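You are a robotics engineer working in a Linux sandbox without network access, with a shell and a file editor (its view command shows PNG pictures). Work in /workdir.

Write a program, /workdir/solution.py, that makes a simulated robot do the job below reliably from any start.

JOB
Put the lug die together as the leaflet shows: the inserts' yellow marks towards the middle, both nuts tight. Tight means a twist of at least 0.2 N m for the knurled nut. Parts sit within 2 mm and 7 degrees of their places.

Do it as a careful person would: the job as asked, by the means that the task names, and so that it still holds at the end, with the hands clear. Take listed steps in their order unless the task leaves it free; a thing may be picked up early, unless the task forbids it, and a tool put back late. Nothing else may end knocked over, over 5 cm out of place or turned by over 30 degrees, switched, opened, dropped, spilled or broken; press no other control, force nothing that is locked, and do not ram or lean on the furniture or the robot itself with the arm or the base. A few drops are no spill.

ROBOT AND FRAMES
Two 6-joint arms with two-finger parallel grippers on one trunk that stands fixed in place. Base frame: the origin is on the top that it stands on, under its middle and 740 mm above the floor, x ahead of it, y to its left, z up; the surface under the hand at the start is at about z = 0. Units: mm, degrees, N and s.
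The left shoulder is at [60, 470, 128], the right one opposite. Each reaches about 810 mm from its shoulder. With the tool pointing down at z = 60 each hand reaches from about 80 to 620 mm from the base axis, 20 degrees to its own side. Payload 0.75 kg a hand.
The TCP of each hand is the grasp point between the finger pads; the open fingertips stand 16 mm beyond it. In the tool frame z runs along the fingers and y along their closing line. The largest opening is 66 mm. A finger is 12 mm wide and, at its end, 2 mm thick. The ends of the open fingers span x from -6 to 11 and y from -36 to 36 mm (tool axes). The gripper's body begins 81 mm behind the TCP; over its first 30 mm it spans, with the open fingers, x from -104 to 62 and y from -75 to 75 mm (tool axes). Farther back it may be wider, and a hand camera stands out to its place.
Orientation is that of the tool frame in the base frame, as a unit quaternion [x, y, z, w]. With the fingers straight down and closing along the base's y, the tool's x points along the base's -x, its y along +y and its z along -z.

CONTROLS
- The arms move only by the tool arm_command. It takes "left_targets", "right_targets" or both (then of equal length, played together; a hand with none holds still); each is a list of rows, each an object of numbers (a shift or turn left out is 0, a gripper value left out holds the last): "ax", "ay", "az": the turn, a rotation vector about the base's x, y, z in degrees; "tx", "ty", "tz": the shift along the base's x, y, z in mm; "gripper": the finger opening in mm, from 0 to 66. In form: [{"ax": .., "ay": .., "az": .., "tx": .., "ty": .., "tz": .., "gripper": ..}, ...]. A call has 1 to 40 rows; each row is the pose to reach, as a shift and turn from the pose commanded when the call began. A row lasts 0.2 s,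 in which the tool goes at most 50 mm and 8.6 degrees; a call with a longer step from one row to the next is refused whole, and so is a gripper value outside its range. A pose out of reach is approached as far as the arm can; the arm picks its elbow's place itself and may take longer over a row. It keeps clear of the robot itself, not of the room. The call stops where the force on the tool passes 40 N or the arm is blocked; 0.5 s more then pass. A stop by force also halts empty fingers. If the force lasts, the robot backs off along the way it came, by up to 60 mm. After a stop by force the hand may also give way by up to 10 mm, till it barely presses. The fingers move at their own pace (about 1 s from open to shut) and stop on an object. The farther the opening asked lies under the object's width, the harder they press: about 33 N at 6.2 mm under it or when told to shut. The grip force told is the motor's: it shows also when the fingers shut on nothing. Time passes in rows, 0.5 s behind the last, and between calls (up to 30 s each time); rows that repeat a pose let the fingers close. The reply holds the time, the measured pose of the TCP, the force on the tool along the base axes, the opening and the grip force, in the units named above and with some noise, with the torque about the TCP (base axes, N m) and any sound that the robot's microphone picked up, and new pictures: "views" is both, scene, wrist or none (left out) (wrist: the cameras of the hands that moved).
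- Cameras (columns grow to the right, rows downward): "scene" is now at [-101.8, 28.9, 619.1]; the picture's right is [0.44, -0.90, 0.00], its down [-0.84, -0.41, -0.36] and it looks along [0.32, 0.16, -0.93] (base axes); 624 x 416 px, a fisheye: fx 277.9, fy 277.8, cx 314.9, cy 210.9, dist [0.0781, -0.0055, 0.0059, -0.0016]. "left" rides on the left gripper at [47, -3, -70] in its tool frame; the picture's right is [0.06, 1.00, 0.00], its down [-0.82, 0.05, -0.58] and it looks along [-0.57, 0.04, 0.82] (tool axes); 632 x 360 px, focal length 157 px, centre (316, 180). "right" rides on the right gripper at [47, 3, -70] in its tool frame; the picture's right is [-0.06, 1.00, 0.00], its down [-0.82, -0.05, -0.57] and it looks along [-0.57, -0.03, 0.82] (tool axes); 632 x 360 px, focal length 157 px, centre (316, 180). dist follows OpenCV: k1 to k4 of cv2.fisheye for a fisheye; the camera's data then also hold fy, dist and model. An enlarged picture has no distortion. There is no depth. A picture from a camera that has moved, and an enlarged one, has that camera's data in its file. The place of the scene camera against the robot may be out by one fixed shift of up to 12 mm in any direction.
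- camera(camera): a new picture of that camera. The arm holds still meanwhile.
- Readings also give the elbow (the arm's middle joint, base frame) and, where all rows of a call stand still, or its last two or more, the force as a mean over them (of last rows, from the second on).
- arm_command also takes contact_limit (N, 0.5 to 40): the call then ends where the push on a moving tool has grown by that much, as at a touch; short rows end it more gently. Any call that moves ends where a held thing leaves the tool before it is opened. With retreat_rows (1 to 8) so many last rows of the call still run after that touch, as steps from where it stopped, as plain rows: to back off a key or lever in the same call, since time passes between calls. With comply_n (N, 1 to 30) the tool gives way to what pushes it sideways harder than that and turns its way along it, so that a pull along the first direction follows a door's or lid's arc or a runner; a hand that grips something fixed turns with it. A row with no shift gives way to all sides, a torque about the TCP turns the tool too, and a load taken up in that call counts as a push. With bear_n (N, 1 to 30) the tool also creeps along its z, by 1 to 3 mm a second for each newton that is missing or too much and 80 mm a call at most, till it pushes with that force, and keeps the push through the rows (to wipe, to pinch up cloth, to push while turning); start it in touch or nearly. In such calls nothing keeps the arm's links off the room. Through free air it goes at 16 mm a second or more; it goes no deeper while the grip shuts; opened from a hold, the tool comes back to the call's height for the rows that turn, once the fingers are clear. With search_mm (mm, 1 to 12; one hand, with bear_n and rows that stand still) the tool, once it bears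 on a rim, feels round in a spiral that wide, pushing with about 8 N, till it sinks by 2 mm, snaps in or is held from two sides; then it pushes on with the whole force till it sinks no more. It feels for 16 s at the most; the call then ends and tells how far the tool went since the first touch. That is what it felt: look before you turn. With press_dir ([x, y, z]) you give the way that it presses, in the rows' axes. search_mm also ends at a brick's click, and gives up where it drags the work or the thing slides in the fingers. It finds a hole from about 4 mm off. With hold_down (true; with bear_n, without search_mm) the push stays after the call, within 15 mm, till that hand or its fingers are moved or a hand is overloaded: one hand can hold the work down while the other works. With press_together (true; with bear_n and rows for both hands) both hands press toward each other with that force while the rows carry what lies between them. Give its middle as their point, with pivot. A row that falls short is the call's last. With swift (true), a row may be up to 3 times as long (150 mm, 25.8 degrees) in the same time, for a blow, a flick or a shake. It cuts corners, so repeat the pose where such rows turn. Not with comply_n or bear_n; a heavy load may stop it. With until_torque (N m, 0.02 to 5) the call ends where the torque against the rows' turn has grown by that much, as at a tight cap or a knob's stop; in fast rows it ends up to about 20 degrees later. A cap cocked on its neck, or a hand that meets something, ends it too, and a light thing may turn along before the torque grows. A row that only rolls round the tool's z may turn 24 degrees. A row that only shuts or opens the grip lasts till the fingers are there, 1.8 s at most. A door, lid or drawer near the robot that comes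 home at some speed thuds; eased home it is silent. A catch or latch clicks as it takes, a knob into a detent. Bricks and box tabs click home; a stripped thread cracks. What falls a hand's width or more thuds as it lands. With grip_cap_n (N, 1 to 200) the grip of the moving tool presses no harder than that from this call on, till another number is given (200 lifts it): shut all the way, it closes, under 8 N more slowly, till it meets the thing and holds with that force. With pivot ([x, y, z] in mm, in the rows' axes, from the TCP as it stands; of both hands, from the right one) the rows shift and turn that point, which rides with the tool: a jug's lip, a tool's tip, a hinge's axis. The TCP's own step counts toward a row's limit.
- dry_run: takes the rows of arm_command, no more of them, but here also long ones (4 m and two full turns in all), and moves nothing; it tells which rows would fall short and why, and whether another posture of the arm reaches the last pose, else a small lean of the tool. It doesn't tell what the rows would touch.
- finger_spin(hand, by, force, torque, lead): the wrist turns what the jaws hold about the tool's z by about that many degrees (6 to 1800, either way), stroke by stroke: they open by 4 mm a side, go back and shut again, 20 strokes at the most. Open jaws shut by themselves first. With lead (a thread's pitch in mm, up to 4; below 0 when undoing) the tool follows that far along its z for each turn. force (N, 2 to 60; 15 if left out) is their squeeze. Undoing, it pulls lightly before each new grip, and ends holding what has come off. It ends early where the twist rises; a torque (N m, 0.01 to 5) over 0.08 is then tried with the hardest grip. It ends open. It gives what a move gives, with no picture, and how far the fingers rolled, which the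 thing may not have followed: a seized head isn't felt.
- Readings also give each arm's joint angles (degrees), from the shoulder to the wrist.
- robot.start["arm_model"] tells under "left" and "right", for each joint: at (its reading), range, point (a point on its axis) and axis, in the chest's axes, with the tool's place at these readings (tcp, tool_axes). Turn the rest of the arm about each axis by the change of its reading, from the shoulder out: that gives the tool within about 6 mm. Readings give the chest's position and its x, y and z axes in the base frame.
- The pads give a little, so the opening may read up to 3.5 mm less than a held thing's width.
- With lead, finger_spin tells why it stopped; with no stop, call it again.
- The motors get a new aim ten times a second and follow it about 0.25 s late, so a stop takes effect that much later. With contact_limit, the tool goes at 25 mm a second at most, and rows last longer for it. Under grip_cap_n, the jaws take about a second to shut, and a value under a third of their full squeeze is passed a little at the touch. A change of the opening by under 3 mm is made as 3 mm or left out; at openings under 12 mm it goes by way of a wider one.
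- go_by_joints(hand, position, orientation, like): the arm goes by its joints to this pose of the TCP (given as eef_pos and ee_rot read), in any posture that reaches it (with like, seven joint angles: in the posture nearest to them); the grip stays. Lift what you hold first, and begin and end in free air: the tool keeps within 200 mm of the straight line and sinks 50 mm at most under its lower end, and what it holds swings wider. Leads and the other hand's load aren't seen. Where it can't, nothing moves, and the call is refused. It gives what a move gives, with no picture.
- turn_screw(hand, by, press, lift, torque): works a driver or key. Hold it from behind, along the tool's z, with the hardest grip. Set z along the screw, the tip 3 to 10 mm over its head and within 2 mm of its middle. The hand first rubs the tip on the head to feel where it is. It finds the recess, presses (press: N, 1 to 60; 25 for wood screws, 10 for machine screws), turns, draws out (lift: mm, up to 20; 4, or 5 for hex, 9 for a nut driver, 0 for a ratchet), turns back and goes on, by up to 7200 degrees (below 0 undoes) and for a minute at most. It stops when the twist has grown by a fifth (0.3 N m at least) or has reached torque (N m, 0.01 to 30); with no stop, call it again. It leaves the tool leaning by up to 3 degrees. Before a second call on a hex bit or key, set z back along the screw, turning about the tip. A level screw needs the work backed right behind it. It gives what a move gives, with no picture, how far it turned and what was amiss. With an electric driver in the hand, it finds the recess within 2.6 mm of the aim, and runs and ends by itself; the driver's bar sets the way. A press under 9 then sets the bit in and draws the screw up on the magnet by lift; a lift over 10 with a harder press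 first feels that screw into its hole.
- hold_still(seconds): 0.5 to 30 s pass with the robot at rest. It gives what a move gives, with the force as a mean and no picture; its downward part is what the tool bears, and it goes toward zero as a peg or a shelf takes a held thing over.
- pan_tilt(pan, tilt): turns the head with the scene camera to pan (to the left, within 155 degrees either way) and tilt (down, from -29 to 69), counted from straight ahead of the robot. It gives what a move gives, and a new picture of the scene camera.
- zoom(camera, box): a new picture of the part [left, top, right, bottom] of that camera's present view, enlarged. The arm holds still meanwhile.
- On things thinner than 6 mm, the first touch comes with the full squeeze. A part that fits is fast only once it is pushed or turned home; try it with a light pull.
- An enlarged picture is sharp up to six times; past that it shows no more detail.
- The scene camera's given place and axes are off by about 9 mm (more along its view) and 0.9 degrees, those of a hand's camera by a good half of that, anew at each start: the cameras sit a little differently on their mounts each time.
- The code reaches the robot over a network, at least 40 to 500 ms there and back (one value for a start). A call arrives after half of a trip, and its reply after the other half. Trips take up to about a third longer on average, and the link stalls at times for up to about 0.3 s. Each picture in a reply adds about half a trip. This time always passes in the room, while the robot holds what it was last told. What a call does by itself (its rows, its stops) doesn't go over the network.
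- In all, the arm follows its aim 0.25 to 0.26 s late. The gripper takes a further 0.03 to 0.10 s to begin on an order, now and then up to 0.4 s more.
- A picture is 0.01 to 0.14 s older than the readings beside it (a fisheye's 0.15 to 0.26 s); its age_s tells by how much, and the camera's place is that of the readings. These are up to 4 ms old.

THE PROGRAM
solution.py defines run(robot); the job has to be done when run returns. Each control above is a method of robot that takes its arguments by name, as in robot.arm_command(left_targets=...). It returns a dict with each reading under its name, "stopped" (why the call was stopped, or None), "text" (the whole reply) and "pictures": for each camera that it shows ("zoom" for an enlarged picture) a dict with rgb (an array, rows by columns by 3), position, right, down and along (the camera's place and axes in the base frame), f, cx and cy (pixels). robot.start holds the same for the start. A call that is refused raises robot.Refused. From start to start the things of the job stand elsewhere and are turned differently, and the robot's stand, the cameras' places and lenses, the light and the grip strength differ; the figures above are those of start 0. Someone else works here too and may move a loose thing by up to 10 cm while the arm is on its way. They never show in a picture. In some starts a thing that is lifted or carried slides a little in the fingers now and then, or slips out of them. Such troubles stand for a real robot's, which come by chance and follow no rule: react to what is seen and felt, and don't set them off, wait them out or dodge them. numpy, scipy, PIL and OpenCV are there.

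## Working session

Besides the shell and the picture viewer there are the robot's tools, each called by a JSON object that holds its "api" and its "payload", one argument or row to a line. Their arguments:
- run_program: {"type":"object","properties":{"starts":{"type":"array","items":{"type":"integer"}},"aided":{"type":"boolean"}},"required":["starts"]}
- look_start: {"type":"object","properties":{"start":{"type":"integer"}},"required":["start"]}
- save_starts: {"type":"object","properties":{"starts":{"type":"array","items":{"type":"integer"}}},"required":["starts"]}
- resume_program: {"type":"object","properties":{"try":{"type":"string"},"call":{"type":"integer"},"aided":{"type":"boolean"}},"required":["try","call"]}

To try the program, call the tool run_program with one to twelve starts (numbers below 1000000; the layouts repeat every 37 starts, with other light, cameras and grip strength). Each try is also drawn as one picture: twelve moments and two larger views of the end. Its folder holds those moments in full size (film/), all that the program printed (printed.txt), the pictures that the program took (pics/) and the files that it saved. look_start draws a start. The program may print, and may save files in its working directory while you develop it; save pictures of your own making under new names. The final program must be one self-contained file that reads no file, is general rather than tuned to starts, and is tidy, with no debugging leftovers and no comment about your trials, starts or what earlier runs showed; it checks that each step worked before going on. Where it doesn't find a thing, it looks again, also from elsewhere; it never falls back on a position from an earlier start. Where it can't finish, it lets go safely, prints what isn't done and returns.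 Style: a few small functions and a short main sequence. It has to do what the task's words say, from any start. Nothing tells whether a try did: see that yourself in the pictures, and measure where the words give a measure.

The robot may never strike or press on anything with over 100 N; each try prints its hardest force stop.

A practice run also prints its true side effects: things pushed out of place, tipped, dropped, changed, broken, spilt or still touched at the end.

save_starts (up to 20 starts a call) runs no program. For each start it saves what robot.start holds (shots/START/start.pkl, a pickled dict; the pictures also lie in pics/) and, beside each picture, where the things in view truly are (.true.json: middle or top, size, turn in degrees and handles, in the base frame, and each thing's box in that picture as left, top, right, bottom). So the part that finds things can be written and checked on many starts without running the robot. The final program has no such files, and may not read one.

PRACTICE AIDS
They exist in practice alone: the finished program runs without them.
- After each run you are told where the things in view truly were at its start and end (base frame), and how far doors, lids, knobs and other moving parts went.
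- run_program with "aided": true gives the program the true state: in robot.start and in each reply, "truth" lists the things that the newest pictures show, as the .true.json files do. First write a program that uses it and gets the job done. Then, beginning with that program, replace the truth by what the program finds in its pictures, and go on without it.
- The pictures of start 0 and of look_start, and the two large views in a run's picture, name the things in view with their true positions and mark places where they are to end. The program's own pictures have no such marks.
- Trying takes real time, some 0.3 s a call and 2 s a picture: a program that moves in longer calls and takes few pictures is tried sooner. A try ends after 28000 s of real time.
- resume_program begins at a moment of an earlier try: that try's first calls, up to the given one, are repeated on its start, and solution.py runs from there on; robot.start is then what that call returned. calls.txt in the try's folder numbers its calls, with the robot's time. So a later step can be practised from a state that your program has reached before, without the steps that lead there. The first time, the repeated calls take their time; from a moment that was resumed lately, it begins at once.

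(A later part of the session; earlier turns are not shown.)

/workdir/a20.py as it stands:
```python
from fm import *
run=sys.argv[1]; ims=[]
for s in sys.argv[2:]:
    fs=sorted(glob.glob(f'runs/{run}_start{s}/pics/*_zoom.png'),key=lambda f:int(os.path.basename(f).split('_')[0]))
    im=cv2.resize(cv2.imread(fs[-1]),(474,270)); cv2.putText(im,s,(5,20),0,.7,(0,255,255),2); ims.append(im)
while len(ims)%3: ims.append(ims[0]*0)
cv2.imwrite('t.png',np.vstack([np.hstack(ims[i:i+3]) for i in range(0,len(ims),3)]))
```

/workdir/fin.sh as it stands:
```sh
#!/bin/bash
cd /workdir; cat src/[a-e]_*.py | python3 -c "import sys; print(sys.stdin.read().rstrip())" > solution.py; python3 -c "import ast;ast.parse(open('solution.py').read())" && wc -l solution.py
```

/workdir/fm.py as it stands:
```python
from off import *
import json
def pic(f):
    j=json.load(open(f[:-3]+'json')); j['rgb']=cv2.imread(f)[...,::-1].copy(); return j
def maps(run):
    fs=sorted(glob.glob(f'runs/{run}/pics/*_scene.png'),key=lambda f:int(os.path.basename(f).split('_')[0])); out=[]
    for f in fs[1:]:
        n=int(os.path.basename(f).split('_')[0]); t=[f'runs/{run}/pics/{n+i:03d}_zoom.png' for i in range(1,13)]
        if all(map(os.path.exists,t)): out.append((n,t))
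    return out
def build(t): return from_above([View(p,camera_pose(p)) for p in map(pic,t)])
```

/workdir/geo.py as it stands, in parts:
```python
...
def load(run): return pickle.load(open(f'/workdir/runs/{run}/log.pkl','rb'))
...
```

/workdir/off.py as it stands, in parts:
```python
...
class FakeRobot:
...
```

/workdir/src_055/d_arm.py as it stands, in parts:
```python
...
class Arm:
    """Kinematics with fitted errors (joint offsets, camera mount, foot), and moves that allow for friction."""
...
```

```bash
cd /workdir; for s in 9 10; do echo == $s; grep -E "LAID|now|INSPECT|READY|RESULT|believed|put |Error|LOOK AGAIN|line " runs/057_start$s/dev.txt | cut -c1-230; done
```

```text
== 9
[97]   INSPECT runner block [367.7 326.    0.4   0.2  -0.3  72.8] [([364.0, 328.0, 8.0], 73.0, 0)]
[129]   put runner block on its side [369.5  272.99  -4.83]
[129] LAID runner block on its side
[171]   now [('runner block on its side', [369.0, 273.0, -5.0])] [([365.0, 275.0, 10.0], 175.0, 90)]
[176]   INSPECT runner block on its side [368.5 273.4   0.5   0.   -0.   -5. ] [([365.0, 275.0, 10.0], 175.0, 90)]
[206]   put runner block upside down [396.   230.86  75.12]
[206] LAID runner block upside down
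[249]   now [('runner block upside down', [395.0, 230.0, 75.0])] []
[253]   INSPECT runner block upside down [396.  231.2   0.7   0.1  -0.1  74.9] []
[284]   put runner block on its side [ 69.48  90.87 149.95]
[288]   INSPECT runner block on its side [ 68.   91.5   0.4   0.   -0.  150.9] [([67.0, 91.0, 10.0], -29.0, 90)]
[319]   put runner block [  85.08   -0.59 -179.39]
[327]   INSPECT runner block [  85.2   -1.9   -0.7    0.2    0.1 -179.5] [([84.0, -1.0, 8.0], -179.0, 0)]
[338]   READY runner block
[358]   put runner block [85.49 -0.63  0.19]
[358]   believed [85.49 -0.63  0.19]
[374]   now [('runner block', [84.0, 1.0, -0.0])] [([84.0, 1.0, 8.0], -180.0, 0)]
[374] RESULT runner block True
AttributeError: 'NoneType' object has no attribute 'side'
  File "solution.py", line 1533, in attempt
  File "solution.py", line 1810, in tip
ValueError: min() iterable argument is empty
  File "solution.py", line 1703, in g
  File "solution.py", line 1109, in scout
[710] RESULT insert None
== 10
[100]   INSPECT runner block [268.2 120.8   0.    0.1  -0.3  29.5] [([270.0, 116.0, 8.0], 29.0, 0)]
[127]   put runner block on its side [188.59 227.59  81.91]
[127] LAID runner block on its side
[169]   now [('runner block on its side', [187.0, 229.0, 81.0])] [([191.0, 224.0, 10.0], -100.0, 90)]
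[173]   INSPECT runner block on its side [188.3 228.    0.5   0.1  -0.   81.1] [([191.0, 224.0, 10.0], -100.0, 90)]
[206]   put runner block [ 84.26  -0.99 179.94]
[214]   INSPECT runner block [  82.8   -2.8   -1.2    0.2    0.  -179.5] [([83.0, -3.0, 8.0], 180.0, 0)]
[225]   READY runner block
[243]   put runner block [85.33 -1.5  -0.02]
[243]   believed [85.33 -1.5  -0.02]
[259]   now [('runner block', [85.0, -1.0, -0.0])] [([85.0, -2.0, 8.0], 179.0, 0)]
[259] RESULT runner block True
[264]   INSPECT insert [356.2 184.4  -0.3   0.1  -0.1  33.3] [([425.0, 188.0, 8.0], -80.0, 0), ([358.0, 178.0, 8.0], 32.0, 0)]
[294]   put insert on its other side [ 193.98 -140.16  -46.97]
[294] LAID insert on its other side
[338]   now [('insert', [419.0, 197.0, -79.0]), ('insert on its other side', [194.0, -141.0, 134.0])] [([425.0, 188.0, 8.0], -80.0, 0), ([191.0, -144.0, 16.0], -46.0, 90)]
[343]   INSPECT insert on its other side [ 194.1 -140.1   -1.1   -0.    -0.   -46.8] [([425.0, 188.0, 8.0], -80.0, 0), ([191.0, -144.0, 16.0], -46.0, 90)]
[351]   INSPECT insert on its other side [ 193.8 -139.3    0.     0.    -0.1  -46.3] [([425.0, 188.0, 8.0], -80.0, 0), ([191.0, -144.0, 16.0], -46.0, 90)]
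[381]   put insert [145.4   -0.93 120.21]
[391]   INSPECT insert [144.7  -2.2  -1.8  -0.1   0.  119.7] [([425.0, 188.0, 8.0], -80.0, 0), ([145.0, -5.0, 8.0], 119.0, 0)]
[401]   READY insert
[421]   put insert [129.98   0.54  -0.16]
[421]   believed [129.98   0.54  -0.16]
[437]   now [('insert', [130.0, 1.0, 0.0]), ('insert', [419.0, 197.0, -79.0])] [([425.0, 188.0, 8.0], -80.0, 0), ([129.0, -1.0, 8.0], -1.0, 0)]
[437] RESULT insert True
```

```bash
cd /workdir && ./fin.sh && awk 'length>125{print FILENAME": "FNR": "length}' solution.py; grep -nE "open\(|pickle|truth|P\(|start[0-9]|TODO" solution.py; python3 -m pyflakes solution.py 2>/dev/null; rm -rf src_058; cp -r src src_058; cp solution.py final_058.py; head -30 solution.py
```

```text
1652 solution.py
542:    hull = cv2.approxPolyDP(cv2.convexHull(cv2.findNonZero(wide)), 8, True)[:, 0] if wide.any() else []
"""Puts the lug die together in the leaflet's order.

The head camera maps the table, each arm is calibrated by looking at a large part, and every
pick and placement is aimed by fitting edge models of the parts to the hand camera's pictures.
Units are mm and degrees; a pose is a 4 x 4 matrix, and a part's frame lies in its underside.
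"""
from contextlib import suppress
from dataclasses import dataclass, replace
from itertools import groupby, islice, product

import cv2
import numpy as np
from numpy.linalg import inv, norm
from scipy.optimize import least_squares
from scipy.spatial.transform import Rotation


class Trouble(Exception):
    """A step did not go as intended."""


# ---------------------------------------------------------------- poses

def frame(position=(0, 0, 0), turn=(0, 0, 0)):
    pose = np.eye(4)
    pose[:3, :3] = cv2.Rodrigues(np.radians(np.array(turn, float)))[0]
    pose[:3, 3] = position
    return pose
```

{"api": "run_program", "payload": {
  "starts": [344,345,346,347,348,349,350,351,352,353]
}}

```text
start 344: the program ran to its end; ended at 2187 s after 1321 calls; force stops 0; side effects: none; picture: runs/058_start344/film.png
truly, at the start (base frame, mm): die base middle [244.0, 35.0, 43.0], turned -98.0 degrees; spacer rail middle [434.0, 254.0, 17.0], turned -170.0 degrees; spacer rail middle [211.0, 293.0, 17.0], turned -23.0 degrees; ejector plate middle [344.0, 248.0, 5.0], turned -63.0 degrees; ejector pin middle [279.0, -215.0, 32.0], turned -89.0 degrees; ejector pin middle [280.0, -248.0, 32.0], turned -89.0 degrees; ejector pin middle [280.0, -281.0, 32.0], turned -89.0 degrees; ejector pin middle [280.0, -314.0, 32.0], turned -89.0 degrees; return spring middle [363.0, -169.0, 12.0], turned 178.0 degrees; holder plate middle [404.0, -49.0, 7.0], turned -65.0 degrees; runner block middle [514.0, 324.0, 8.0], turned 13.0 degrees; cavity insert middle [191.0, 173.0, 8.0], turned 125.0 degrees; cavity insert middle [259.0, -123.0, 8.0], turned 146.0 degrees; core pin middle [239.0, -216.0, 17.0], turned -89.0 degrees; core pin middle [240.0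, -249.0, 17.0], turned -89.0 degrees; sprue cone middle [437.0, -176.0, 15.0], turned -146.0 degrees
truly, at the end (base frame, mm): die base middle [244.0, 36.0, 43.0], turned -98.0 degrees; spacer rail middle [253.0, 98.0, 35.0], turned 82.0 degrees; spacer rail middle [236.0, -26.0, 35.0], turned 82.0 degrees; ejector plate middle [244.0, 36.0, 23.0], turned -98.0 degrees; ejector pin middle [235.0, 64.0, 47.0], turned -23.0 degrees; ejector pin middle [227.0, 11.0, 47.0], turned -6.0 degrees; ejector pin middle [261.0, 61.0, 47.0], turned -98.0 degrees; ejector pin middle [254.0, 8.0, 47.0], turned -98.0 degrees; return spring middle [238.0, -5.0, 40.0], turned -163.0 degrees; holder plate middle [244.0, 36.0, 59.0], turned -98.0 degrees; runner block middle [244.0, 35.0, 67.0], turned -98.0 degrees; cavity insert middle [241.0, 10.0, 67.0], turned 82.0 degrees; cavity insert middle [248.0, 63.0, 67.0], turned -98.0 degrees; core pin middle [236.0, 11.0, 75.0], turned -23.0 degrees; core pin middle [252.0, 62.0, 75.0], turned -107.0 degrees; sprue cone middle [244.0, 36.0, 80.0], turned -125.0 degrees
Trying again: the rail is not where it was
Trying again: the left arm was stopped: stopped in row 5 (left hand): the held thing left the tool; the commanded pose is now the measured one
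A nut is tight at 0.58 N m
A nut is tight at 0.50 N m

start 345: the program ran to its end; ended at 2306 s after 1232 calls; force stops 0; side effects: none; picture: runs/058_start345/film.png
truly, at the start (base frame, mm): die base middle [223.0, 1.0, 43.0], turned -108.0 degrees; spacer rail middle [342.0, -113.0, 17.0], turned 141.0 degrees; spacer rail middle [322.0, 280.0, 17.0], turned 120.0 degrees; ejector plate middle [156.0, 312.0, 5.0], turned -23.0 degrees; return spring middle [249.0, 209.0, 12.0], turned -58.0 degrees; holder plate middle [427.0, -40.0, 7.0], turned -98.0 degrees; runner block middle [392.0, 118.0, 8.0], turned 134.0 degrees; cavity insert middle [358.0, 416.0, 8.0], turned 138.0 degrees; cavity insert middle [430.0, 192.0, 8.0], turned -50.0 degrees; sprue cone middle [343.0, -44.0, 15.0], turned 106.0 degrees; washer middle [351.0, -219.0, 15.0], turned -92.0 degrees; washer middle [349.0, -269.0, 15.0], turned -92.0 degrees; knurled nut middle [217.0, -343.0, 11.0], turned -34.0 degrees; knurled nut middle [442.0, -192.0, 11.0], turned 78.0 degrees; washer rest middle [350.0, -244.0, 8.0], turned -92.0 degrees; die leaflet middle [585.0, 0.0, 133.0], turned -90.0 degrees
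truly, at the end (base frame, mm): die base middle [223.0, 0.0, 43.0], turned -108.0 degrees; spacer rail middle [203.0, -59.0, 35.0], turned -108.0 degrees; spacer rail middle [242.0, 61.0, 35.0], turned 72.0 degrees; ejector plate middle [223.0, 0.0, 23.0], turned 72.0 degrees; ejector pin middle [219.0, 29.0, 47.0], turned 22.0 degrees; ejector pin middle [243.0, 21.0, 47.0], turned 108.0 degrees; ejector pin middle [202.0, -21.0, 47.0], turned -60.0 degrees; ejector pin middle [227.0, -29.0, 47.0], turned -171.0 degrees; return spring middle [235.0, 38.0, 40.0], turned 87.0 degrees; holder plate middle [223.0, 0.0, 59.0], turned -108.0 degrees; runner block middle [223.0, 0.0, 67.0], turned 72.0 degrees; cavity insert middle [215.0, -25.0, 67.0], turned 71.0 degrees; cavity insert middle [231.0, 25.0, 67.0], turned -108.0 degrees; core pin middle [235.0, 23.0, 75.0], turned -78.0 degrees; core pin middle [210.0, -23.0, 75.0], turned -123.0 degrees; sprue cone middle [223.0, 0.0, 80.0], turned 134.0 degrees
A nut is tight at 0.56 N m
A nut is tight at 0.46 N m

start 346: the program ran to its end; ended at 2475 s after 1340 calls; force stops 0; side effects: none; picture: runs/058_start346/film.png
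truly, at the start (base frame, mm): die base middle [232.0, -27.0, 43.0], turned -79.0 degrees; spacer rail middle [260.0, 186.0, 17.0], turned 112.0 degrees; spacer rail middle [213.0, 414.0, 17.0], turned 177.0 degrees; ejector plate middle [365.0, 236.0, 5.0], turned -7.0 degrees; return spring middle [192.0, 104.0, 12.0], turned -139.0 degrees; return spring middle [128.0, -150.0, 12.0], turned -83.0 degrees; holder plate middle [387.0, 39.0, 7.0], turned 2.0 degrees; runner block middle [67.0, 119.0, 8.0], turned 169.0 degrees; cavity insert middle [169.0, 324.0, 8.0], turned 94.0 degrees; cavity insert middle [444.0, 355.0, 8.0], turned 133.0 degrees; sprue cone middle [323.0, -176.0, 15.0], turned 58.0 degrees; washer middle [346.0, -247.0, 15.0], turned -116.0 degrees; washer middle [324.0, -291.0, 15.0], turned -116.0 degrees; knurled nut middle [445.0, -183.0, 11.0], turned -129.0 degrees; knurled nut middle [291.0, -365.0, 11.0], turned -44.0 degrees; washer rest middle [335.0, -269.0, 8.0], turned -116.0 degrees
truly, at the end (base frame, mm): die base middle [231.0, -26.0, 43.0], turned -79.0 degrees; spacer rail middle [220.0, 36.0, 35.0], turned 100.0 degrees; spacer rail middle [243.0, -88.0, 35.0], turned -79.0 degrees; ejector plate middle [232.0, -27.0, 23.0], turned -80.0 degrees; ejector pin middle [215.0, -2.0, 47.0], turned -95.0 degrees; ejector pin middle [240.0, 2.0, 47.0], turned 9.0 degrees; ejector pin middle [223.0, -55.0, 47.0], turned 164.0 degrees; ejector pin middle [249.0, -50.0, 47.0], turned -95.0 degrees; return spring middle [223.0, 13.0, 40.0], turned -99.0 degrees; holder plate middle [232.0, -27.0, 59.0], turned -79.0 degrees; runner block middle [232.0, -26.0, 67.0], turned 101.0 degrees; cavity insert middle [227.0, 0.0,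 67.0], turned -79.0 degrees; cavity insert middle [237.0, -52.0, 67.0], turned 101.0 degrees; core pin middle [231.0, 1.0, 75.0], turned -94.0 degrees; core pin middle [233.0, -52.0, 75.0], turned -80.0 degrees; sprue cone middle [232.0, -27.0, 80.0], turned 84.0 degrees
Trying again: the left arm was stopped: stopped in row 5 (left hand): the held thing left the tool; the commanded pose is now the measured one
Trying again: the nut is not where it was
A nut is tight at 0.46 N m
A nut is tight at 0.50 N m

start 347: the program ran to its end; ended at 1895 s after 1252 calls; force stops 0; side effects: none; picture: runs/058_start347/film.png
truly, at the start (base frame, mm): die base middle [256.0, 0.0, 43.0], turned -90.0 degrees; spacer rail middle [366.0, 53.0, 17.0], turned 25.0 degrees; spacer rail middle [66.0, 234.0, 17.0], turned -78.0 degrees; ejector plate middle [255.0, 336.0, 5.0], turned -118.0 degrees; ejector pin middle [227.0, -188.0, 32.0], turned -102.0 degrees; ejector pin middle [220.0, -220.0, 32.0], turned -102.0 degrees; ejector pin middle [213.0, -252.0, 32.0], turned -102.0 degrees; ejector pin middle [206.0, -285.0, 32.0], turned -102.0 degrees; return spring middle [495.0, -272.0, 12.0], turned -73.0 degrees; holder plate middle [399.0, -73.0, 7.0], turned -96.0 degrees; runner block middle [394.0, 219.0, 8.0], turned 16.0 degrees; cavity insert middle [288.0, 214.0, 8.0], turned -89.0 degrees; cavity insert middle [371.0, 146.0, 8.0], turned 69.0 degrees; core pin middle [188.0, -179.0, 17.0], turned -102.0 degrees; core pin middle [181.0, -212.0, 17.0], turned -102.0 degrees; sprue cone middle [159.0, -50.0, 15.0], turned 63.0 degrees
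truly, at the end (base frame, mm): die base middle [256.0, 0.0, 43.0], turned -90.0 degrees; spacer rail middle [256.0, 63.0, 35.0], turned 90.0 degrees; spacer rail middle [256.0, -64.0, 35.0], turned 90.0 degrees; ejector plate middle [256.0, -1.0, 23.0], turned -90.0 degrees; ejector pin middle [243.0, 26.0, 47.0], turned -119.0 degrees; ejector pin middle [269.0, 26.0, 47.0], turned -90.0 degrees; ejector pin middle [243.0, -27.0, 47.0], turned -15.0 degrees; ejector pin middle [270.0, -27.0, 47.0], turned -116.0 degrees; holder plate middle [256.0, 0.0, 59.0], turned -90.0 degrees; runner block middle [257.0, -1.0, 67.0], turned 90.0 degrees; cavity insert middle [257.0, 26.0, 67.0], turned -90.0 degrees; cavity insert middle [257.0, -27.0, 67.0], turned 90.0 degrees; core pin middle [262.0, 26.0, 75.0], turned -44.0 degrees; core pin middle [252.0, -28.0, 75.0], turned -90.0 degrees; sprue cone middle [257.0, -2.0, 80.0], turned 76.0 degrees; washer middle [257.0, 63.0, 67.0], turned -1.0 degrees
Trying again: the left arm was stopped: stopped in row 6 (left hand): the held thing left the tool; the commanded pose is now the measured one
A nut is tight at 0.34 N m
A nut is tight at 0.39 N m

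start 348: the program crashed; ended at 0 s after 0 calls; force stops 0; side effects: none; picture: runs/058_start348/film.png
truly, at the start (base frame, mm): die base middle [206.0, -17.0, 43.0], turned -79.0 degrees; spacer rail middle [-21.0, 139.0, 17.0], turned 149.0 degrees; spacer rail middle [349.0, 365.0, 17.0], turned 168.0 degrees; ejector plate middle [368.0, 10.0, 5.0], turned -174.0 degrees; return spring middle [300.0, -87.0, 12.0], turned 91.0 degrees; return spring middle [183.0, -153.0, 12.0], turned 101.0 degrees; holder plate middle [409.0, 272.0, 7.0], turned 3.0 degrees; runner block middle [196.0, 255.0, 8.0], turned -180.0 degrees; cavity insert middle [135.0, 144.0, 8.0], turned 142.0 degrees; cavity insert middle [301.0, 143.0, 8.0], turned -135.0 degrees; sprue cone middle [230.0, -162.0, 15.0], turned -129.0 degrees; washer middle [259.0, -289.0, 15.0], turned -86.0 degrees; washer middle [263.0, -339.0, 15.0], turned -86.0 degrees; knurled nut middle [348.0, -187.0, 11.0], turned -59.0 degrees; knurled nut middle [42.0, -97.0, 11.0], turned -175.0 degrees; washer rest middle [261.0, -314.0, 8.0], turned -86.0 degrees
truly, at the end (base frame, mm): die base middle [206.0, -17.0, 43.0], turned -79.0 degrees; spacer rail middle [-21.0, 139.0, 17.0], turned 149.0 degrees; spacer rail middle [349.0, 365.0, 17.0], turned 168.0 degrees; ejector plate middle [368.0, 10.0, 5.0], turned -174.0 degrees; return spring middle [300.0, -87.0, 12.0], turned 91.0 degrees; return spring middle [183.0, -153.0, 12.0], turned 101.0 degrees; holder plate middle [409.0, 272.0, 7.0], turned 3.0 degrees; runner block middle [196.0, 255.0, 8.0], turned -180.0 degrees; cavity insert middle [135.0, 144.0, 8.0], turned 142.0 degrees; cavity insert middle [301.0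, 143.0, 8.0], turned -135.0 degrees; sprue cone middle [230.0, -162.0, 15.0], turned -129.0 degrees; washer middle [259.0, -289.0, 15.0], turned -86.0 degrees; washer middle [263.0, -339.0, 15.0], turned -86.0 degrees; knurled nut middle [348.0, -187.0, 11.0], turned -59.0 degrees; knurled nut middle [42.0, -97.0, 11.0], turned -175.0 degrees; washer rest middle [261.0, -314.0, 8.0], turned -86.0 degrees
Traceback (most recent call last):
  File "solution.py", line 1637, in run
    cell, seats = Cell(robot), leaflet_steps()
                  ~~~~^^^^^^^
  File "solution.py", line 1018, in __init__
    self.robot, self.arms = robot, [Arm(robot, side) for side in ('left', 'right')]
                                    ~~~^^^^^^^^^^^^^
  File "solution.py", line 676, in __init__
    self.read(robot.start)
    ~~~~~~~~~^^^^^^^^^^^^^
  File "solution.py", line 759, in read
    self.q = self.solve(frame(reply[self.side + '_eef_pos'], turn), np.array(reply[self.side + '_joint angles'])[JOINTS])
             ~~~~~~~~~~^^^^^^^^^^^^^^^^^^^^^^^^^^^^^^^^^^^^^^^^^^^^^^^^^^^^^^^^^^^^^^^^^^^^^^^^^^^^^^^^^^^^^^^^^^^^^^^^^^
  File "solution.py", line 697, in solve
    raise Trouble('a pose is out of reach')
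<run_path>.Trouble: a pose is out of reach

start 349: the program ran to its end; ended at 2354 s after 1315 calls; force stops 0; side effects: none; picture: runs/058_start349/film.png
truly, at the start (base frame, mm): die base middle [256.0, 0.0, 43.0], turned -90.0 degrees; spacer rail middle [377.0, 180.0, 17.0], turned -141.0 degrees; spacer rail middle [336.0, 288.0, 17.0], turned -166.0 degrees; ejector plate middle [350.0, 62.0, 5.0], turned 94.0 degrees; return spring middle [377.0, -177.0, 12.0], turned 104.0 degrees; return spring middle [248.0, 143.0, 12.0], turned -143.0 degrees; holder plate middle [426.0, -19.0, 7.0], turned 91.0 degrees; runner block middle [218.0, 279.0, 8.0], turned -114.0 degrees; cavity insert middle [176.0, 12.0, 8.0], turned -19.0 degrees; cavity insert middle [159.0, 347.0, 8.0], turned -163.0 degrees; sprue cone middle [365.0, -118.0, 15.0], turned -57.0 degrees; washer middle [354.0, -271.0, 15.0], turned -68.0 degrees; washer middle [373.0, -317.0, 15.0], turned -68.0 degrees; knurled nut middle [210.0, -362.0, 11.0], turned 106.0 degrees; knurled nut middle [312.0, -407.0, 11.0], turned 101.0 degrees; washer rest middle [364.0, -294.0, 8.0], turned -68.0 degrees
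truly, at the end (base frame, mm): die base middle [255.0, 1.0, 43.0], turned -91.0 degrees; spacer rail middle [255.0, -62.0, 35.0], turned -90.0 degrees; spacer rail middle [256.0, 64.0, 35.0], turned 89.0 degrees; ejector plate middle [255.0, 1.0, 23.0], turned 90.0 degrees; ejector pin middle [242.0, 28.0, 47.0], turned -120.0 degrees; ejector pin middle [268.0, 27.0, 47.0], turned 119.0 degrees; ejector pin middle [242.0, -25.0, 47.0], turned -47.0 degrees; ejector pin middle [268.0, -26.0, 47.0], turned -150.0 degrees; holder plate middle [255.0, 1.0, 59.0], turned 90.0 degrees; runner block middle [255.0, 1.0, 67.0], turned -90.0 degrees; cavity insert middle [255.0, -26.0, 67.0], turned 89.0 degrees; cavity insert middle [255.0, 27.0, 67.0], turned -90.0 degrees; core pin middle [259.0, 27.0, 75.0], turned -60.0 degrees; core pin middle [251.0, -25.0, 75.0], turned -120.0 degrees; sprue cone middle [254.0, 0.0, 80.0], turned -29.0 degrees; washer middle [255.0, -62.0, 67.0], turned -1.0 degrees
A nut is tight at 0.39 N m
A nut is tight at 0.38 N m

start 350: the program ran to its end; ended at 1834 s after 1203 calls; force stops 0; side effects: none; picture: runs/058_start350/film.png
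truly, at the start (base frame, mm): die base middle [222.0, 39.0, 43.0], turned -90.0 degrees; spacer rail middle [330.0, 99.0, 17.0], turned 95.0 degrees; spacer rail middle [177.0, 375.0, 17.0], turned -90.0 degrees; ejector plate middle [260.0, 226.0, 5.0], turned 58.0 degrees; return spring middle [137.0, 45.0, 12.0], turned 168.0 degrees; return spring middle [346.0, 147.0, 12.0], turned -11.0 degrees; holder plate middle [335.0, -37.0, 7.0], turned -90.0 degrees; runner block middle [127.0, 142.0, 8.0], turned -168.0 degrees; cavity insert middle [39.0, 281.0, 8.0], turned 24.0 degrees; cavity insert middle [448.0, 309.0, 8.0], turned 91.0 degrees; washer middle [279.0, -246.0, 15.0], turned -88.0 degrees; washer middle [281.0, -296.0, 15.0], turned -88.0 degrees; knurled nut middle [402.0, 45.0, 11.0], turned -56.0 degrees; knurled nut middle [402.0, -5.0, 11.0], turned -166.0 degrees; die leaflet middle [535.0, 0.0, 133.0], turned -90.0 degrees; washer rest middle [280.0, -271.0, 8.0], turned -88.0 degrees
truly, at the end (base frame, mm): die base middle [222.0, 38.0, 43.0], turned -90.0 degrees; spacer rail middle [223.0, 101.0, 35.0], turned 89.0 degrees; spacer rail middle [222.0, -26.0, 35.0], turned 90.0 degrees; ejector plate middle [222.0, 38.0, 23.0], turned 90.0 degrees; ejector pin middle [210.0, 64.0, 47.0], turned -119.0 degrees; ejector pin middle [235.0, 64.0, 47.0], turned 105.0 degrees; ejector pin middle [209.0, 11.0, 47.0], turned -30.0 degrees; ejector pin middle [235.0, 11.0, 47.0], turned -106.0 degrees; return spring middle [222.0, 78.0, 40.0], turned -65.0 degrees; holder plate middle [222.0, 38.0, 59.0], turned -91.0 degrees; runner block middle [223.0, 37.0, 67.0], turned 89.0 degrees; cavity insert middle [222.0, 63.0, 67.0], turned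 -91.0 degrees; cavity insert middle [222.0, 10.0, 67.0], turned 89.0 degrees; core pin middle [218.0, 10.0, 75.0], turned -106.0 degrees; core pin middle [226.0, 63.0, 75.0], turned -16.0 degrees; sprue cone middle [223.0, 37.0, 80.0], turned -60.0 degrees
A nut is tight at 0.46 N m
A nut is tight at 0.45 N m

start 351: the program ran to its end; ended at 1856 s after 1237 calls; force stops 0; side effects: none; picture: runs/058_start351/film.png
truly, at the start (base frame, mm): die base middle [217.0, 16.0, 43.0], turned -80.0 degrees; spacer rail middle [263.0, -150.0, 17.0], turned 63.0 degrees; spacer rail middle [206.0, 316.0, 17.0], turned -4.0 degrees; ejector plate middle [293.0, 202.0, 5.0], turned 104.0 degrees; ejector pin middle [261.0, -242.0, 32.0], turned -85.0 degrees; ejector pin middle [264.0, -275.0, 32.0], turned -85.0 degrees; ejector pin middle [267.0, -308.0, 32.0], turned -85.0 degrees; ejector pin middle [270.0, -340.0, 32.0], turned -85.0 degrees; return spring middle [134.0, -193.0, 12.0], turned -105.0 degrees; return spring middle [64.0, -169.0, 12.0], turned -95.0 degrees; holder plate middle [358.0, -55.0, 7.0], turned -89.0 degrees; runner block middle [444.0, -20.0, 8.0], turned 19.0 degrees; cavity insert middle [20.0, 163.0, 8.0], turned -144.0 degrees; cavity insert middle [385.0, 81.0, 8.0], turned 13.0 degrees; core pin middle [221.0, -245.0, 17.0], turned -85.0 degrees; core pin middle [224.0, -278.0, 17.0], turned -85.0 degrees
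truly, at the end (base frame, mm): die base middle [217.0, 16.0, 43.0], turned -80.0 degrees; spacer rail middle [227.0, -47.0, 35.0], turned 99.0 degrees; spacer rail middle [206.0, 78.0, 35.0], turned -80.0 degrees; ejector plate middle [217.0, 16.0, 23.0], turned 100.0 degrees; ejector pin middle [225.0, 44.0, 47.0], turned -35.0 degrees; ejector pin middle [199.0, 40.0, 47.0], turned -19.0 degrees; ejector pin middle [208.0, -13.0, 47.0], turned -5.0 degrees; ejector pin middle [235.0, -9.0, 47.0], turned -65.0 degrees; holder plate middle [217.0, 16.0, 59.0], turned -80.0 degrees; runner block middle [217.0, 16.0, 67.0], turned 100.0 degrees; cavity insert middle [222.0, -11.0, 67.0], turned 100.0 degrees; cavity insert middle [213.0, 42.0, 67.0], turned -80.0 degrees; core pin middle [217.0, 43.0, 75.0], turned -95.0 degrees; core pin middle [217.0, -12.0, 75.0], turned -65.0 degrees; sprue cone middle [217.0, 16.0, 80.0], turned 29.0 degrees; washer middle [206.0, 77.0, 67.0], turned -94.0 degrees
Trying again: the nut was not gripped
A nut is tight at 0.47 N m
A nut is tight at 0.50 N m

start 352: the program ran to its end; ended at 3980 s after 2302 calls; force stops 0; side effects: none; picture: runs/058_start352/film.png
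truly, at the start (base frame, mm): die base middle [8.0, -160.0, 43.0], turned -92.0 degrees; spacer rail middle [260.0, -10.0, 17.0], turned -170.0 degrees; spacer rail middle [312.0, 182.0, 17.0], turned 136.0 degrees; ejector plate middle [317.0, 279.0, 5.0], turned 0.0 degrees; ejector pin middle [221.0, -209.0, 32.0], turned -85.0 degrees; ejector pin middle [224.0, -242.0, 32.0], turned -85.0 degrees; ejector pin middle [227.0, -274.0, 32.0], turned -85.0 degrees; ejector pin middle [230.0, -307.0, 32.0], turned -85.0 degrees; return spring middle [270.0, -93.0, 12.0], turned -150.0 degrees; holder plate middle [353.0, 10.0, 7.0], turned -115.0 degrees; runner block middle [210.0, 356.0, 8.0], turned 115.0 degrees; cavity insert middle [166.0, 219.0, 8.0], turned 76.0 degrees; cavity insert middle [170.0, 97.0, 8.0], turned 122.0 degrees; sprue cone middle [257.0, -142.0, 15.0], turned 123.0 degrees; washer middle [314.0, -200.0, 15.0], turned -88.0 degrees; washer middle [315.0, -250.0, 15.0], turned -88.0 degrees
truly, at the end (base frame, mm): die base middle [7.0, -160.0, 43.0], turned -92.0 degrees; spacer rail middle [9.0, -96.0, 35.0], turned -92.0 degrees; spacer rail middle [5.0, -222.0, 35.0], turned -92.0 degrees; ejector plate middle [7.0, -160.0, 23.0], turned -92.0 degrees; ejector pin middle [-5.0, -134.0, 47.0], turned -107.0 degrees; ejector pin middle [-7.0, -186.0, 47.0], turned -17.0 degrees; ejector pin middle [20.0, -187.0, 47.0], turned -92.0 degrees; holder plate middle [7.0, -160.0, 59.0], turned -92.0 degrees; runner block middle [6.0, -161.0, 67.0], turned -92.0 degrees; cavity insert middle [7.0, -135.0, 67.0], turned -92.0 degrees; cavity insert middle [6.0, -187.0, 67.0], turned 88.0 degrees; core pin middle [2.0, -187.0, 75.0],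 turned -63.0 degrees; core pin middle [11.0, -135.0, 75.0], turned -62.0 degrees; sprue cone middle [6.0, -161.0, 80.0], turned 154.0 degrees; knurled nut middle [9.0, -97.0, 79.0], turned -9.0 degrees; knurled nut middle [5.0, -223.0, 79.0], turned -17.0 degrees
Trying again: the rail is not where it was
Trying again: the spring does not go in
Trying again: the spring does not go in
Trying again: the spring does not go in
Trying again: a pose is out of reach
A nut is tight at 0.34 N m
A nut is tight at 0.48 N m

start 353: the program ran to its end; ended at 2335 s after 1526 calls; force stops 0; side effects: none; picture: runs/058_start353/film.png
truly, at the start (base frame, mm): die base middle [111.0, 240.0, 43.0], turned -97.0 degrees; spacer rail middle [271.0, -147.0, 17.0], turned -20.0 degrees; spacer rail middle [475.0, 275.0, 17.0], turned -167.0 degrees; ejector plate middle [324.0, 381.0, 5.0], turned 50.0 degrees; return spring middle [364.0, -47.0, 12.0], turned 132.0 degrees; return spring middle [352.0, -114.0, 12.0], turned 76.0 degrees; holder plate middle [316.0, 230.0, 7.0], turned -1.0 degrees; runner block middle [262.0, 21.0, 8.0], turned 9.0 degrees; cavity insert middle [203.0, 29.0, 8.0], turned -139.0 degrees; cavity insert middle [409.0, 72.0, 8.0], turned 54.0 degrees; sprue cone middle [287.0, -83.0, 15.0], turned -149.0 degrees; washer middle [250.0, -247.0, 15.0], turned -117.0 degrees; washer middle [227.0, -292.0, 15.0], turned -117.0 degrees; knurled nut middle [336.0, -350.0, 11.0], turned 61.0 degrees; knurled nut middle [279.0, -34.0, 11.0], turned 90.0 degrees; washer rest middle [238.0, -269.0, 8.0], turned -117.0 degrees
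truly, at the end (base frame, mm): die base middle [121.0, 16.0, 43.0], turned -89.0 degrees; spacer rail middle [122.0, -46.0, 35.0], turned 91.0 degrees; spacer rail middle [120.0, 79.0, 35.0], turned 91.0 degrees; ejector plate middle [121.0, 16.0, 23.0], turned -89.0 degrees; ejector pin middle [135.0, -10.0, 47.0], turned -104.0 degrees; ejector pin middle [134.0, 43.0, 47.0], turned 179.0 degrees; ejector pin middle [108.0, 42.0, 47.0], turned 2.0 degrees; return spring middle [122.0, -24.0, 40.0], turned 158.0 degrees; return spring middle [121.0, 57.0, 40.0], turned 114.0 degrees; holder plate middle [121.0, 16.0, 59.0], turned -89.0 degrees; runner block middle [121.0, 16.0, 67.0], turned -89.0 degrees; cavity insert middle [121.0, 43.0, 67.0], turned -89.0 degrees; cavity insert middle [121.0, -10.0, 67.0], turned 90.0 degrees; core pin middle [125.0, 43.0, 75.0], turned -135.0 degrees; sprue cone middle [121.0, 16.0, 80.0], turned -117.0 degrees; washer middle [120.0, 80.0, 67.0], turned -127.0 degrees
Trying again: the left arm was stopped: stopped in row 6 (left hand): the held thing left the tool; the commanded pose is now the measured one
Trying again: the insert was not gripped
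Trying again: the right arm was stopped: stopped in row 8 (right hand): the held thing left the tool; the commanded pose is now the measured one
A nut is tight at 0.44 N m
A nut is tight at 0.46 N m
```

```bash
cd /workdir && sed -n 1,150p src/d_arm.py; ls runs/058_start348 runs/058_start352
```

```text
# ---------------------------------------------------------------- an arm

JOINTS = [0, 1, 3, 4, 5, 6]
PLAY = np.array([.09, .85, .33, .06, .14, .08])   # how far a joint's aim must lead before the joint slides
SAG = np.array([0, -1.5, -.38, 0, 0, 0])          # aim less reading, at rest
ERROR_DOUBT = np.array([3] * 6 + [4] * 3 + [.6] * 3 + [8, 8, .5])
ROW = ('tx', 'ty', 'tz', 'ax', 'ay', 'az')
CRUISE = 115                                      # height that clears everything on the mat
EASY, STRAINED = 13.5, 14.1                       # N m on the shoulder; beyond them it can't lift


class Arm:
    """Kinematics with fitted errors (joint offsets, camera mount, foot), and moves that allow for friction."""

    def __init__(self, robot, side):
        self.robot, self.side, self.sign = robot, side, 1 if side == 'left' else -1
        model, chest = robot.start['arm_model'][side], np.array(robot.start['chest position'])
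        self.zero, self.limits, self.axes = (np.array(model[key])[JOINTS] for key in ('at', 'range', 'axis'))
        self.axes /= norm(self.axes, axis=1, keepdims=True)
        self.pivots = np.array(model['point'])[JOINTS] + chest
        self.home = frame(model['tcp'] + chest, Rotation.from_matrix(np.array(model['tool_axes']).T).as_rotvec(degrees=True))
        self.error, self.load, self.q = np.zeros(15), None, self.zero
        self.keep_out = apply(level(frame(self.pivots[0])), KEEP_OUT.points())
        self.read(robot.start)
        self.mount = inv(self.links(self.q)[-1]) @ camera_pose(robot.start['pictures'][side])

    def links(self, q):
        """The motion of each link from the model's posture, and last the tool's pose as it is read."""
        out = [np.eye(4)]
        for axis, pivot, angle in zip(self.axes, self.pivots, q - self.zero):
            turn = frame(turn=axis * angle)
            turn[:3, 3] = pivot - turn[:3, :3] @ pivot
            out.append(out[-1] @ turn)
        return out[1:] + [out[-1] @ self.home]

    def solve(self, pose, q):
        for _ in range(25):
            *links, tool = self.links(q)
            axes = np.array([link[:3, :3] @ axis for link, axis in zip(links, self.axes)])
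            levers = tool[:3, 3] - [apply(link, pivot) for link, pivot in zip(links, self.pivots)]
            step = np.linalg.solve(np.r_[np.radians(np.cross(axes, levers)).T, axes.T], between(tool, pose))
            q = q + step * min(1, 25 / (np.abs(step).max() + 1e-9))
            if np.abs(step).max() < .02:
                return q
        raise Trouble('a pose is out of reach')

    def tool(self, q=None, error=None):
        """The true pose of the tool at these joint readings."""
        q, error = self.q if q is None else q, self.error if error is None else error
        return frame(error[12:]) @ self.links(q + error[:6])[-1]

    def eye(self, q, error=None):
        error = self.error if error is None else error
        return self.tool(q, error) @ self.mount @ twist(error[6:12])

    def stretch(self, pose):
        """From the shoulder to the wrist."""
        return apply(pose, (0, 0, -200)) - self.error[12:] - self.pivots[1]

    def joints(self, pose, near=None):
        """The readings at which the tool truly has this pose."""
        if near is None:
            x, y, _ = self.stretch(pose)
            bearing, yaw = np.degrees(np.arctan2([y, -pose[0, 1]], [x, pose[1, 1]]))
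            near = np.array([-self.sign * bearing, 15, 80, 0, 85, self.sign * ((yaw - bearing + 180) % 360 - 180)])
        return self.solve(frame(-self.error[12:]) @ pose, near + self.error[:6]) - self.error[:6]

    def elbow_room(self, q):
        """How much farther the back of the upper arm may lean towards the left wall."""
        bearing, lean = np.radians(q[:2] * (-self.sign, 1))
        return LEFT_WALL - max(36, 50 * np.cos(bearing)) - self.pivots[1, 1] - 300 * np.sin(lean) * np.sin(bearing)

    def foot_room(self, q):
        """How far the open hand is from where the robot may refuse to take it, near the arm's own foot."""
        return OPEN_HAND.distance(apply(inv(self.links(q)[-1]), self.keep_out))

    def strain(self, q, mass):
        """The torque that the arm's weight and a load put on the shoulder."""
        *links, tool = self.links(q + self.error[:6])
        elbow, wrist, hand = (np.array([apply(links[1], self.pivots[2]), *apply(tool, [(0, 0, -200), (PAD, 0, 11)])])
                              - self.pivots[1])[:, :2]
        return .00981 * (.95 * elbow + 1.3 * wrist + (.45 + mass) * hand) @ wrist / norm(wrist)

    def slack(self, pose):
        """By how much the pose is within reach, the joints' ranges and the arm's own limits; negative if it is not."""
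        spare = 601 - norm(self.stretch(pose))
        if spare < 0:
            return spare
        try:
            q = self.joints(pose)
        except Trouble:
            return -1
        return min(spare, (q - self.limits[:, 0]).min() - 7, (self.limits[:, 1] - q).min() - 7, q[4] - 15,
                   self.elbow_room(q), self.foot_room(q) + 7)

    def body(self, gap=None):
        """The hand with what it holds, in the tool frame."""
        hand = PALM + fingers(self.gap if gap is None else gap)
        return hand + self.load[0].kind.shape.moved(self.load[1]) if self.load else hand

    @property
    def mass(self):
        return self.load[0].kind.mass if self.load else 0

    def read(self, reply):
        turn = Rotation.from_quat(reply[self.side + '_ee_rot']).as_rotvec(degrees=True)
        self.q = self.solve(frame(reply[self.side + '_eef_pos'], turn), np.array(reply[self.side + '_joint angles'])[JOINTS])
        self.gap, self.aim = reply[self.side + '_finger_gap'], self.q + SAG
        self.torque, self.upthrust = abs(reply[self.side + '_torque'][2]), reply[self.side + '_wrist_force'][2]

    def grips(self, part, grasp=DOWN):
        return abs(self.gap + .8 - part.kind.span(grasp)) < 2.7

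    def send(self, aims, touching=False, **row):
        """Plays joint aims. A touching move keeps its shortfall as a push; a free one counts it as sag."""
        while aims:
            start = self.links(self.aim)[-1]
            steps = [between(start, self.links(aim)[-1]) for aim in aims[:40]]
            count = next((k for k, step in enumerate(steps) if norm(step[3:]) > 110), len(steps))
            rows = [dict(zip(ROW, step.tolist()), **row) for step in steps[:count]]
            reply = self.robot.arm_command(**{self.side + '_targets': rows})
            self.read(reply)
            if reply['stopped']:
                self.aim = self.q
                raise Trouble(f"the {self.side} arm was stopped: {reply['stopped']}")
            if touching or aims[count:]:
                self.aim = aims[count - 1]
            aims = aims[count:]

    def follow(self, path, touching=False, **row):
        """Moves through joint postures, leading each joint by its play and relaxing it at the end."""
        aims, last = [self.aim], self.q
        for q in path:
            aim = q + SAG + PLAY * np.clip((q - last) / .05, -1, 1)
            change = between(self.links(aims[-1])[-1], self.links(aim)[-1])
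            swing = max(norm(change[:3]) / 36, norm(change[3:]) / 7, np.abs(aim - aims[-1]).max() / 7.5,
                        np.abs(aim - aims[-1])[:3].max() / (2.2 if self.load else 3.5))
            aims += list(np.linspace(aims[-1], aim, int(swing) + 2)[1:])
            last = q
        self.send(aims[1:] + [aims[-1], last + SAG], touching, **row)

    def straight(self, start, end, q):
        change = between(start, end)
        path = [q]
        for share in np.linspace(0, 1, int(norm(change[:3]) / 15) + 2)[1:]:
            path.append(self.joints(shifted(start, change * share), path[-1]))
        return path[1:]

    def move(self, goal, touching=False, **row):
        self.follow(self.straight(self.tool(), goal, self.q), touching, **row)
runs/058_start348:
film
film.png
pics
printed.txt
solution.py

runs/058_start352:
calls.txt
film
film.png
pics
printed.txt
solution.py
```

{"api": "save_starts", "payload": {
  "starts": [348]
}}

```text
shots/348: start.pkl, pics/000_scene.true.json, pics/000_right.true.json, pics/000_left.true.json
```

```bash
cd /workdir && cat > a24.py <<'EOF'
from off import *
s=pickle.load(open('shots/348/start.pkl','rb'))
for side in ('left','right'):
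    print(side, s[side+'_joint angles'], s[side+'_eef_pos'], s[side+'_ee_rot'], s['arm_model'][side]['at'], s['arm_model'][side]['range'])
    try: a=Arm(FakeRobot(s),side); print('  ok',a.q)
    except Exception as e: print('  ',e)
rows=[]
for f in glob.glob('shots/*/start.pkl'):
    t=pickle.load(open(f,'rb'))
    for side in ('left','right'): rows.append((abs(t[side+'_joint angles'][5]),f,side,t[side+'_joint angles']))
rows.sort(); print(len(rows)); [print(r) for r in rows[:5]]
EOF
python3 a24.py; ls -ld --time-style=full-iso runs/058_start*/film.png runs/058_start*/solution.py runs/055_start*/film.png runs/055_start*/solution.py | awk '{print $7, $9}' | cut -c1-8,19-; sed -n 150,215p src/d_arm.py; nproc
```

```text
left [63.7, 46.8, 0.0, 14.6, 0.0, 119.5, 63.6] [290.5, 3.9, 233.9] [0.001, 1.0, 0.007, -0.003] [63.7, 46.79, 0.0, 14.57, 0.01, 119.48, 63.58] [[-175.0, 175.0], [-104.0, 70.0], [0.0, 0.0], [2.0, 178.0], [-175.0, 175.0], [-105.0, 126.0], [-175.0, 175.0]]
   a pose is out of reach
right [31.3, -4.4, 0.0, 93.3, -0.1, 91.5, 31.2] [346.4, -296.7, 237.3] [0.0, 1.0, -0.004, -0.003] [31.27, -4.4, 0.0, 93.34, -0.14, 91.55, 31.22] [[-175.0, 175.0], [-104.0, 70.0], [0.0, 0.0], [2.0, 178.0], [-175.0, 175.0], [-105.0, 126.0], [-175.0, 175.0]]
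  ok [31.27 -4.32 93.27 -0.19 91.62 31.21]
52
(85.4, 'shots/0/start.pkl', 'left', [0.1, -3.9, 0.0, 99.1, -0.1, 85.4, 0.1])
(85.4, 'shots/64/start.pkl', 'left', [0.2, -3.9, 0.0, 99.1, -0.1, 85.4, 0.2])
(85.4, 'shots/93/start.pkl', 'left', [0.2, -3.9, 0.0, 99.1, -0.1, 85.4, 0.2])
(91.5, 'shots/348/start.pkl', 'right', [31.3, -4.4, 0.0, 93.3, -0.1, 91.5, 31.2])
(92.0, 'shots/9/start.pkl', 'right', [19.1, -1.3, 0.0, 90.0, 0.0, 92.0, 18.9])
00:00:00 runs/055_start334/film.png
02:23:11 runs/055_start334/solution.py
00:00:00 runs/055_start335/film.png
02:23:11 runs/055_start335/solution.py
00:00:00 runs/055_start336/film.png
02:23:11 runs/055_start336/solution.py
00:00:00 runs/055_start337/film.png
02:23:20 runs/055_start337/solution.py
00:00:00 runs/055_start338/film.png
02:23:26 runs/055_start338/solution.py
00:00:00 runs/055_start339/film.png
02:23:27 runs/055_start339/solution.py
00:00:00 runs/055_start340/film.png
02:23:19 runs/055_start340/solution.py
00:00:00 runs/055_start341/film.png
02:23:19 runs/055_start341/solution.py
00:00:00 runs/055_start342/film.png
02:23:19 runs/055_start342/solution.py
00:00:00 runs/055_start343/film.png
02:23:11 runs/055_start343/solution.py
00:00:00 runs/058_start344/film.png
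04:53:55 runs/058_start344/solution.py
00:00:00 runs/058_start345/film.png
04:53:38 runs/058_start345/solution.py
00:00:00 runs/058_start346/film.png
04:53:46 runs/058_start346/solution.py
00:00:00 runs/058_start347/film.png
04:53:45 runs/058_start347/solution.py
00:00:00 runs/058_start348/film.png
04:53:38 runs/058_start348/solution.py
00:00:00 runs/058_start349/film.png
04:53:38 runs/058_start349/solution.py
00:00:00 runs/058_start350/film.png
04:53:47 runs/058_start350/solution.py
00:00:00 runs/058_start351/film.png
04:53:46 runs/058_start351/solution.py
00:00:00 runs/058_start352/film.png
04:53:55 runs/058_start352/solution.py
00:00:00 runs/058_start353/film.png
04:53:38 runs/058_start353/solution.py
        self.follow(self.straight(self.tool(), goal, self.q), touching, **row)

    def nudge(self, *steps):
        """Shifts and turns the aim a little, with no allowance for friction."""
        start = self.tool(self.aim)
        self.send([self.joints(shifted(start, np.r_[step, 0, 0, 0][:6]), self.aim) for step in (*steps, steps[-1])], True)

    def miss(self, goal):
        """Where the load, or the fingertips, are against the goal."""
        point = self.load[1][:3, 3] if self.load else (PAD, 0, TIP)
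        return apply(self.tool(), point) - apply(goal, point)

    def pressing(self, usual=0):
        """How much harder the hand bears down than in a free descent, whose usual reading may be given."""
        return self.upthrust - np.clip(usual, *np.array([4, 7]) - 9.81 * self.mass)

    def sink(self, goal, floor=0, gates=(0,)):
        """Steers down to floor mm over the goal, slowly through the gates, or until held up; gives the height."""
        asked, trail, touches = 0, [], 0
        while True:
            *off, height = self.miss(goal)
            trail.append((asked, height, self.upthrust))
            stall = asked - min(then for then, was, _ in trail if was - height < 1)
            pressing = self.pressing(np.median(trail, 0)[2]) if asked else 0
            touches = touches + 1 if pressing > 4.5 else 0
            if height < floor + .5 or touches > 1 or pressing > 10 or stall > 13:
                return height
            over = next((height - gate for gate in gates if height - gate > -2), 99)
            step = min(max(1, min(over / 2.2, height - floor)), 8 if height > gates[0] else 4)
            if touches or 0 < over < 4 and norm(off) > .65:
                step = .4
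            turn = between(self.tool(), goal)[3:]
            aside = -.55 * beyond(np.array(off), .5 * (over == 99))
            self.nudge(np.r_[aside, -step, .5 * beyond(turn[:2], .8), .5 * beyond(turn[2:], .2)])
            asked += step

    def slide(self, goal, way, floor):
        """Leads the resting load along this way, pressing lightly, until it drops to floor or has passed the goal."""
        ease = max(0, self.pressing() - 4) / 2.2
        for _ in range(9):
            *off, height = self.miss(goal)
            if height < floor or off @ way > 1.2:
                return
            self.nudge(np.r_[1.5 * way - .5 * (off - off @ way * way), ease])
            ease = 0

    def rub(self, radius):
        """Leads the load to and fro in a rosette, pressing lightly, so that it drops into its holes."""
        phase = np.linspace(0, np.pi, 37)[1:]
        swing, ease = radius * np.sin(8 * phase), max(0, self.pressing()) / 2.2
        self.nudge(*np.c_[swing * np.cos(phase), swing * np.sin(phase), ease + 0 * phase,
                          0 * phase, 0 * phase, np.sin(5 * phase)])

    def grip(self, gap):
        aim = self.aim
        self.send([aim] * 3, True, gripper=float(gap))

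    def roll(self, end, pace=23, **limit):
        """Turns the last joint alone to this angle; tells whether the turn was stopped."""
        turn = self.links(self.aim)[5][:3, :3] @ self.axes[5] * (end - self.q[5])
        shares = np.linspace(0, 1, int(norm(turn) / pace) + 2)[1:]
        rows = [dict(zip(ROW[3:], (turn * share).tolist())) for share in [*shares, 1]]
        aim, reply = self.aim, self.robot.arm_command(**{self.side + '_targets': rows}, **limit)
        self.read(reply)
        if not reply['stopped']:
            self.aim[:5] = aim[:5]
2
```

```bash
cd /workdir && python3 a20.py 058 344 345 346 347 349 350 351 352 353 && python3 -c "
import cv2; print(cv2.imread('/workdir/t.png').shape)"
```

```text
(810, 1422, 3)
```

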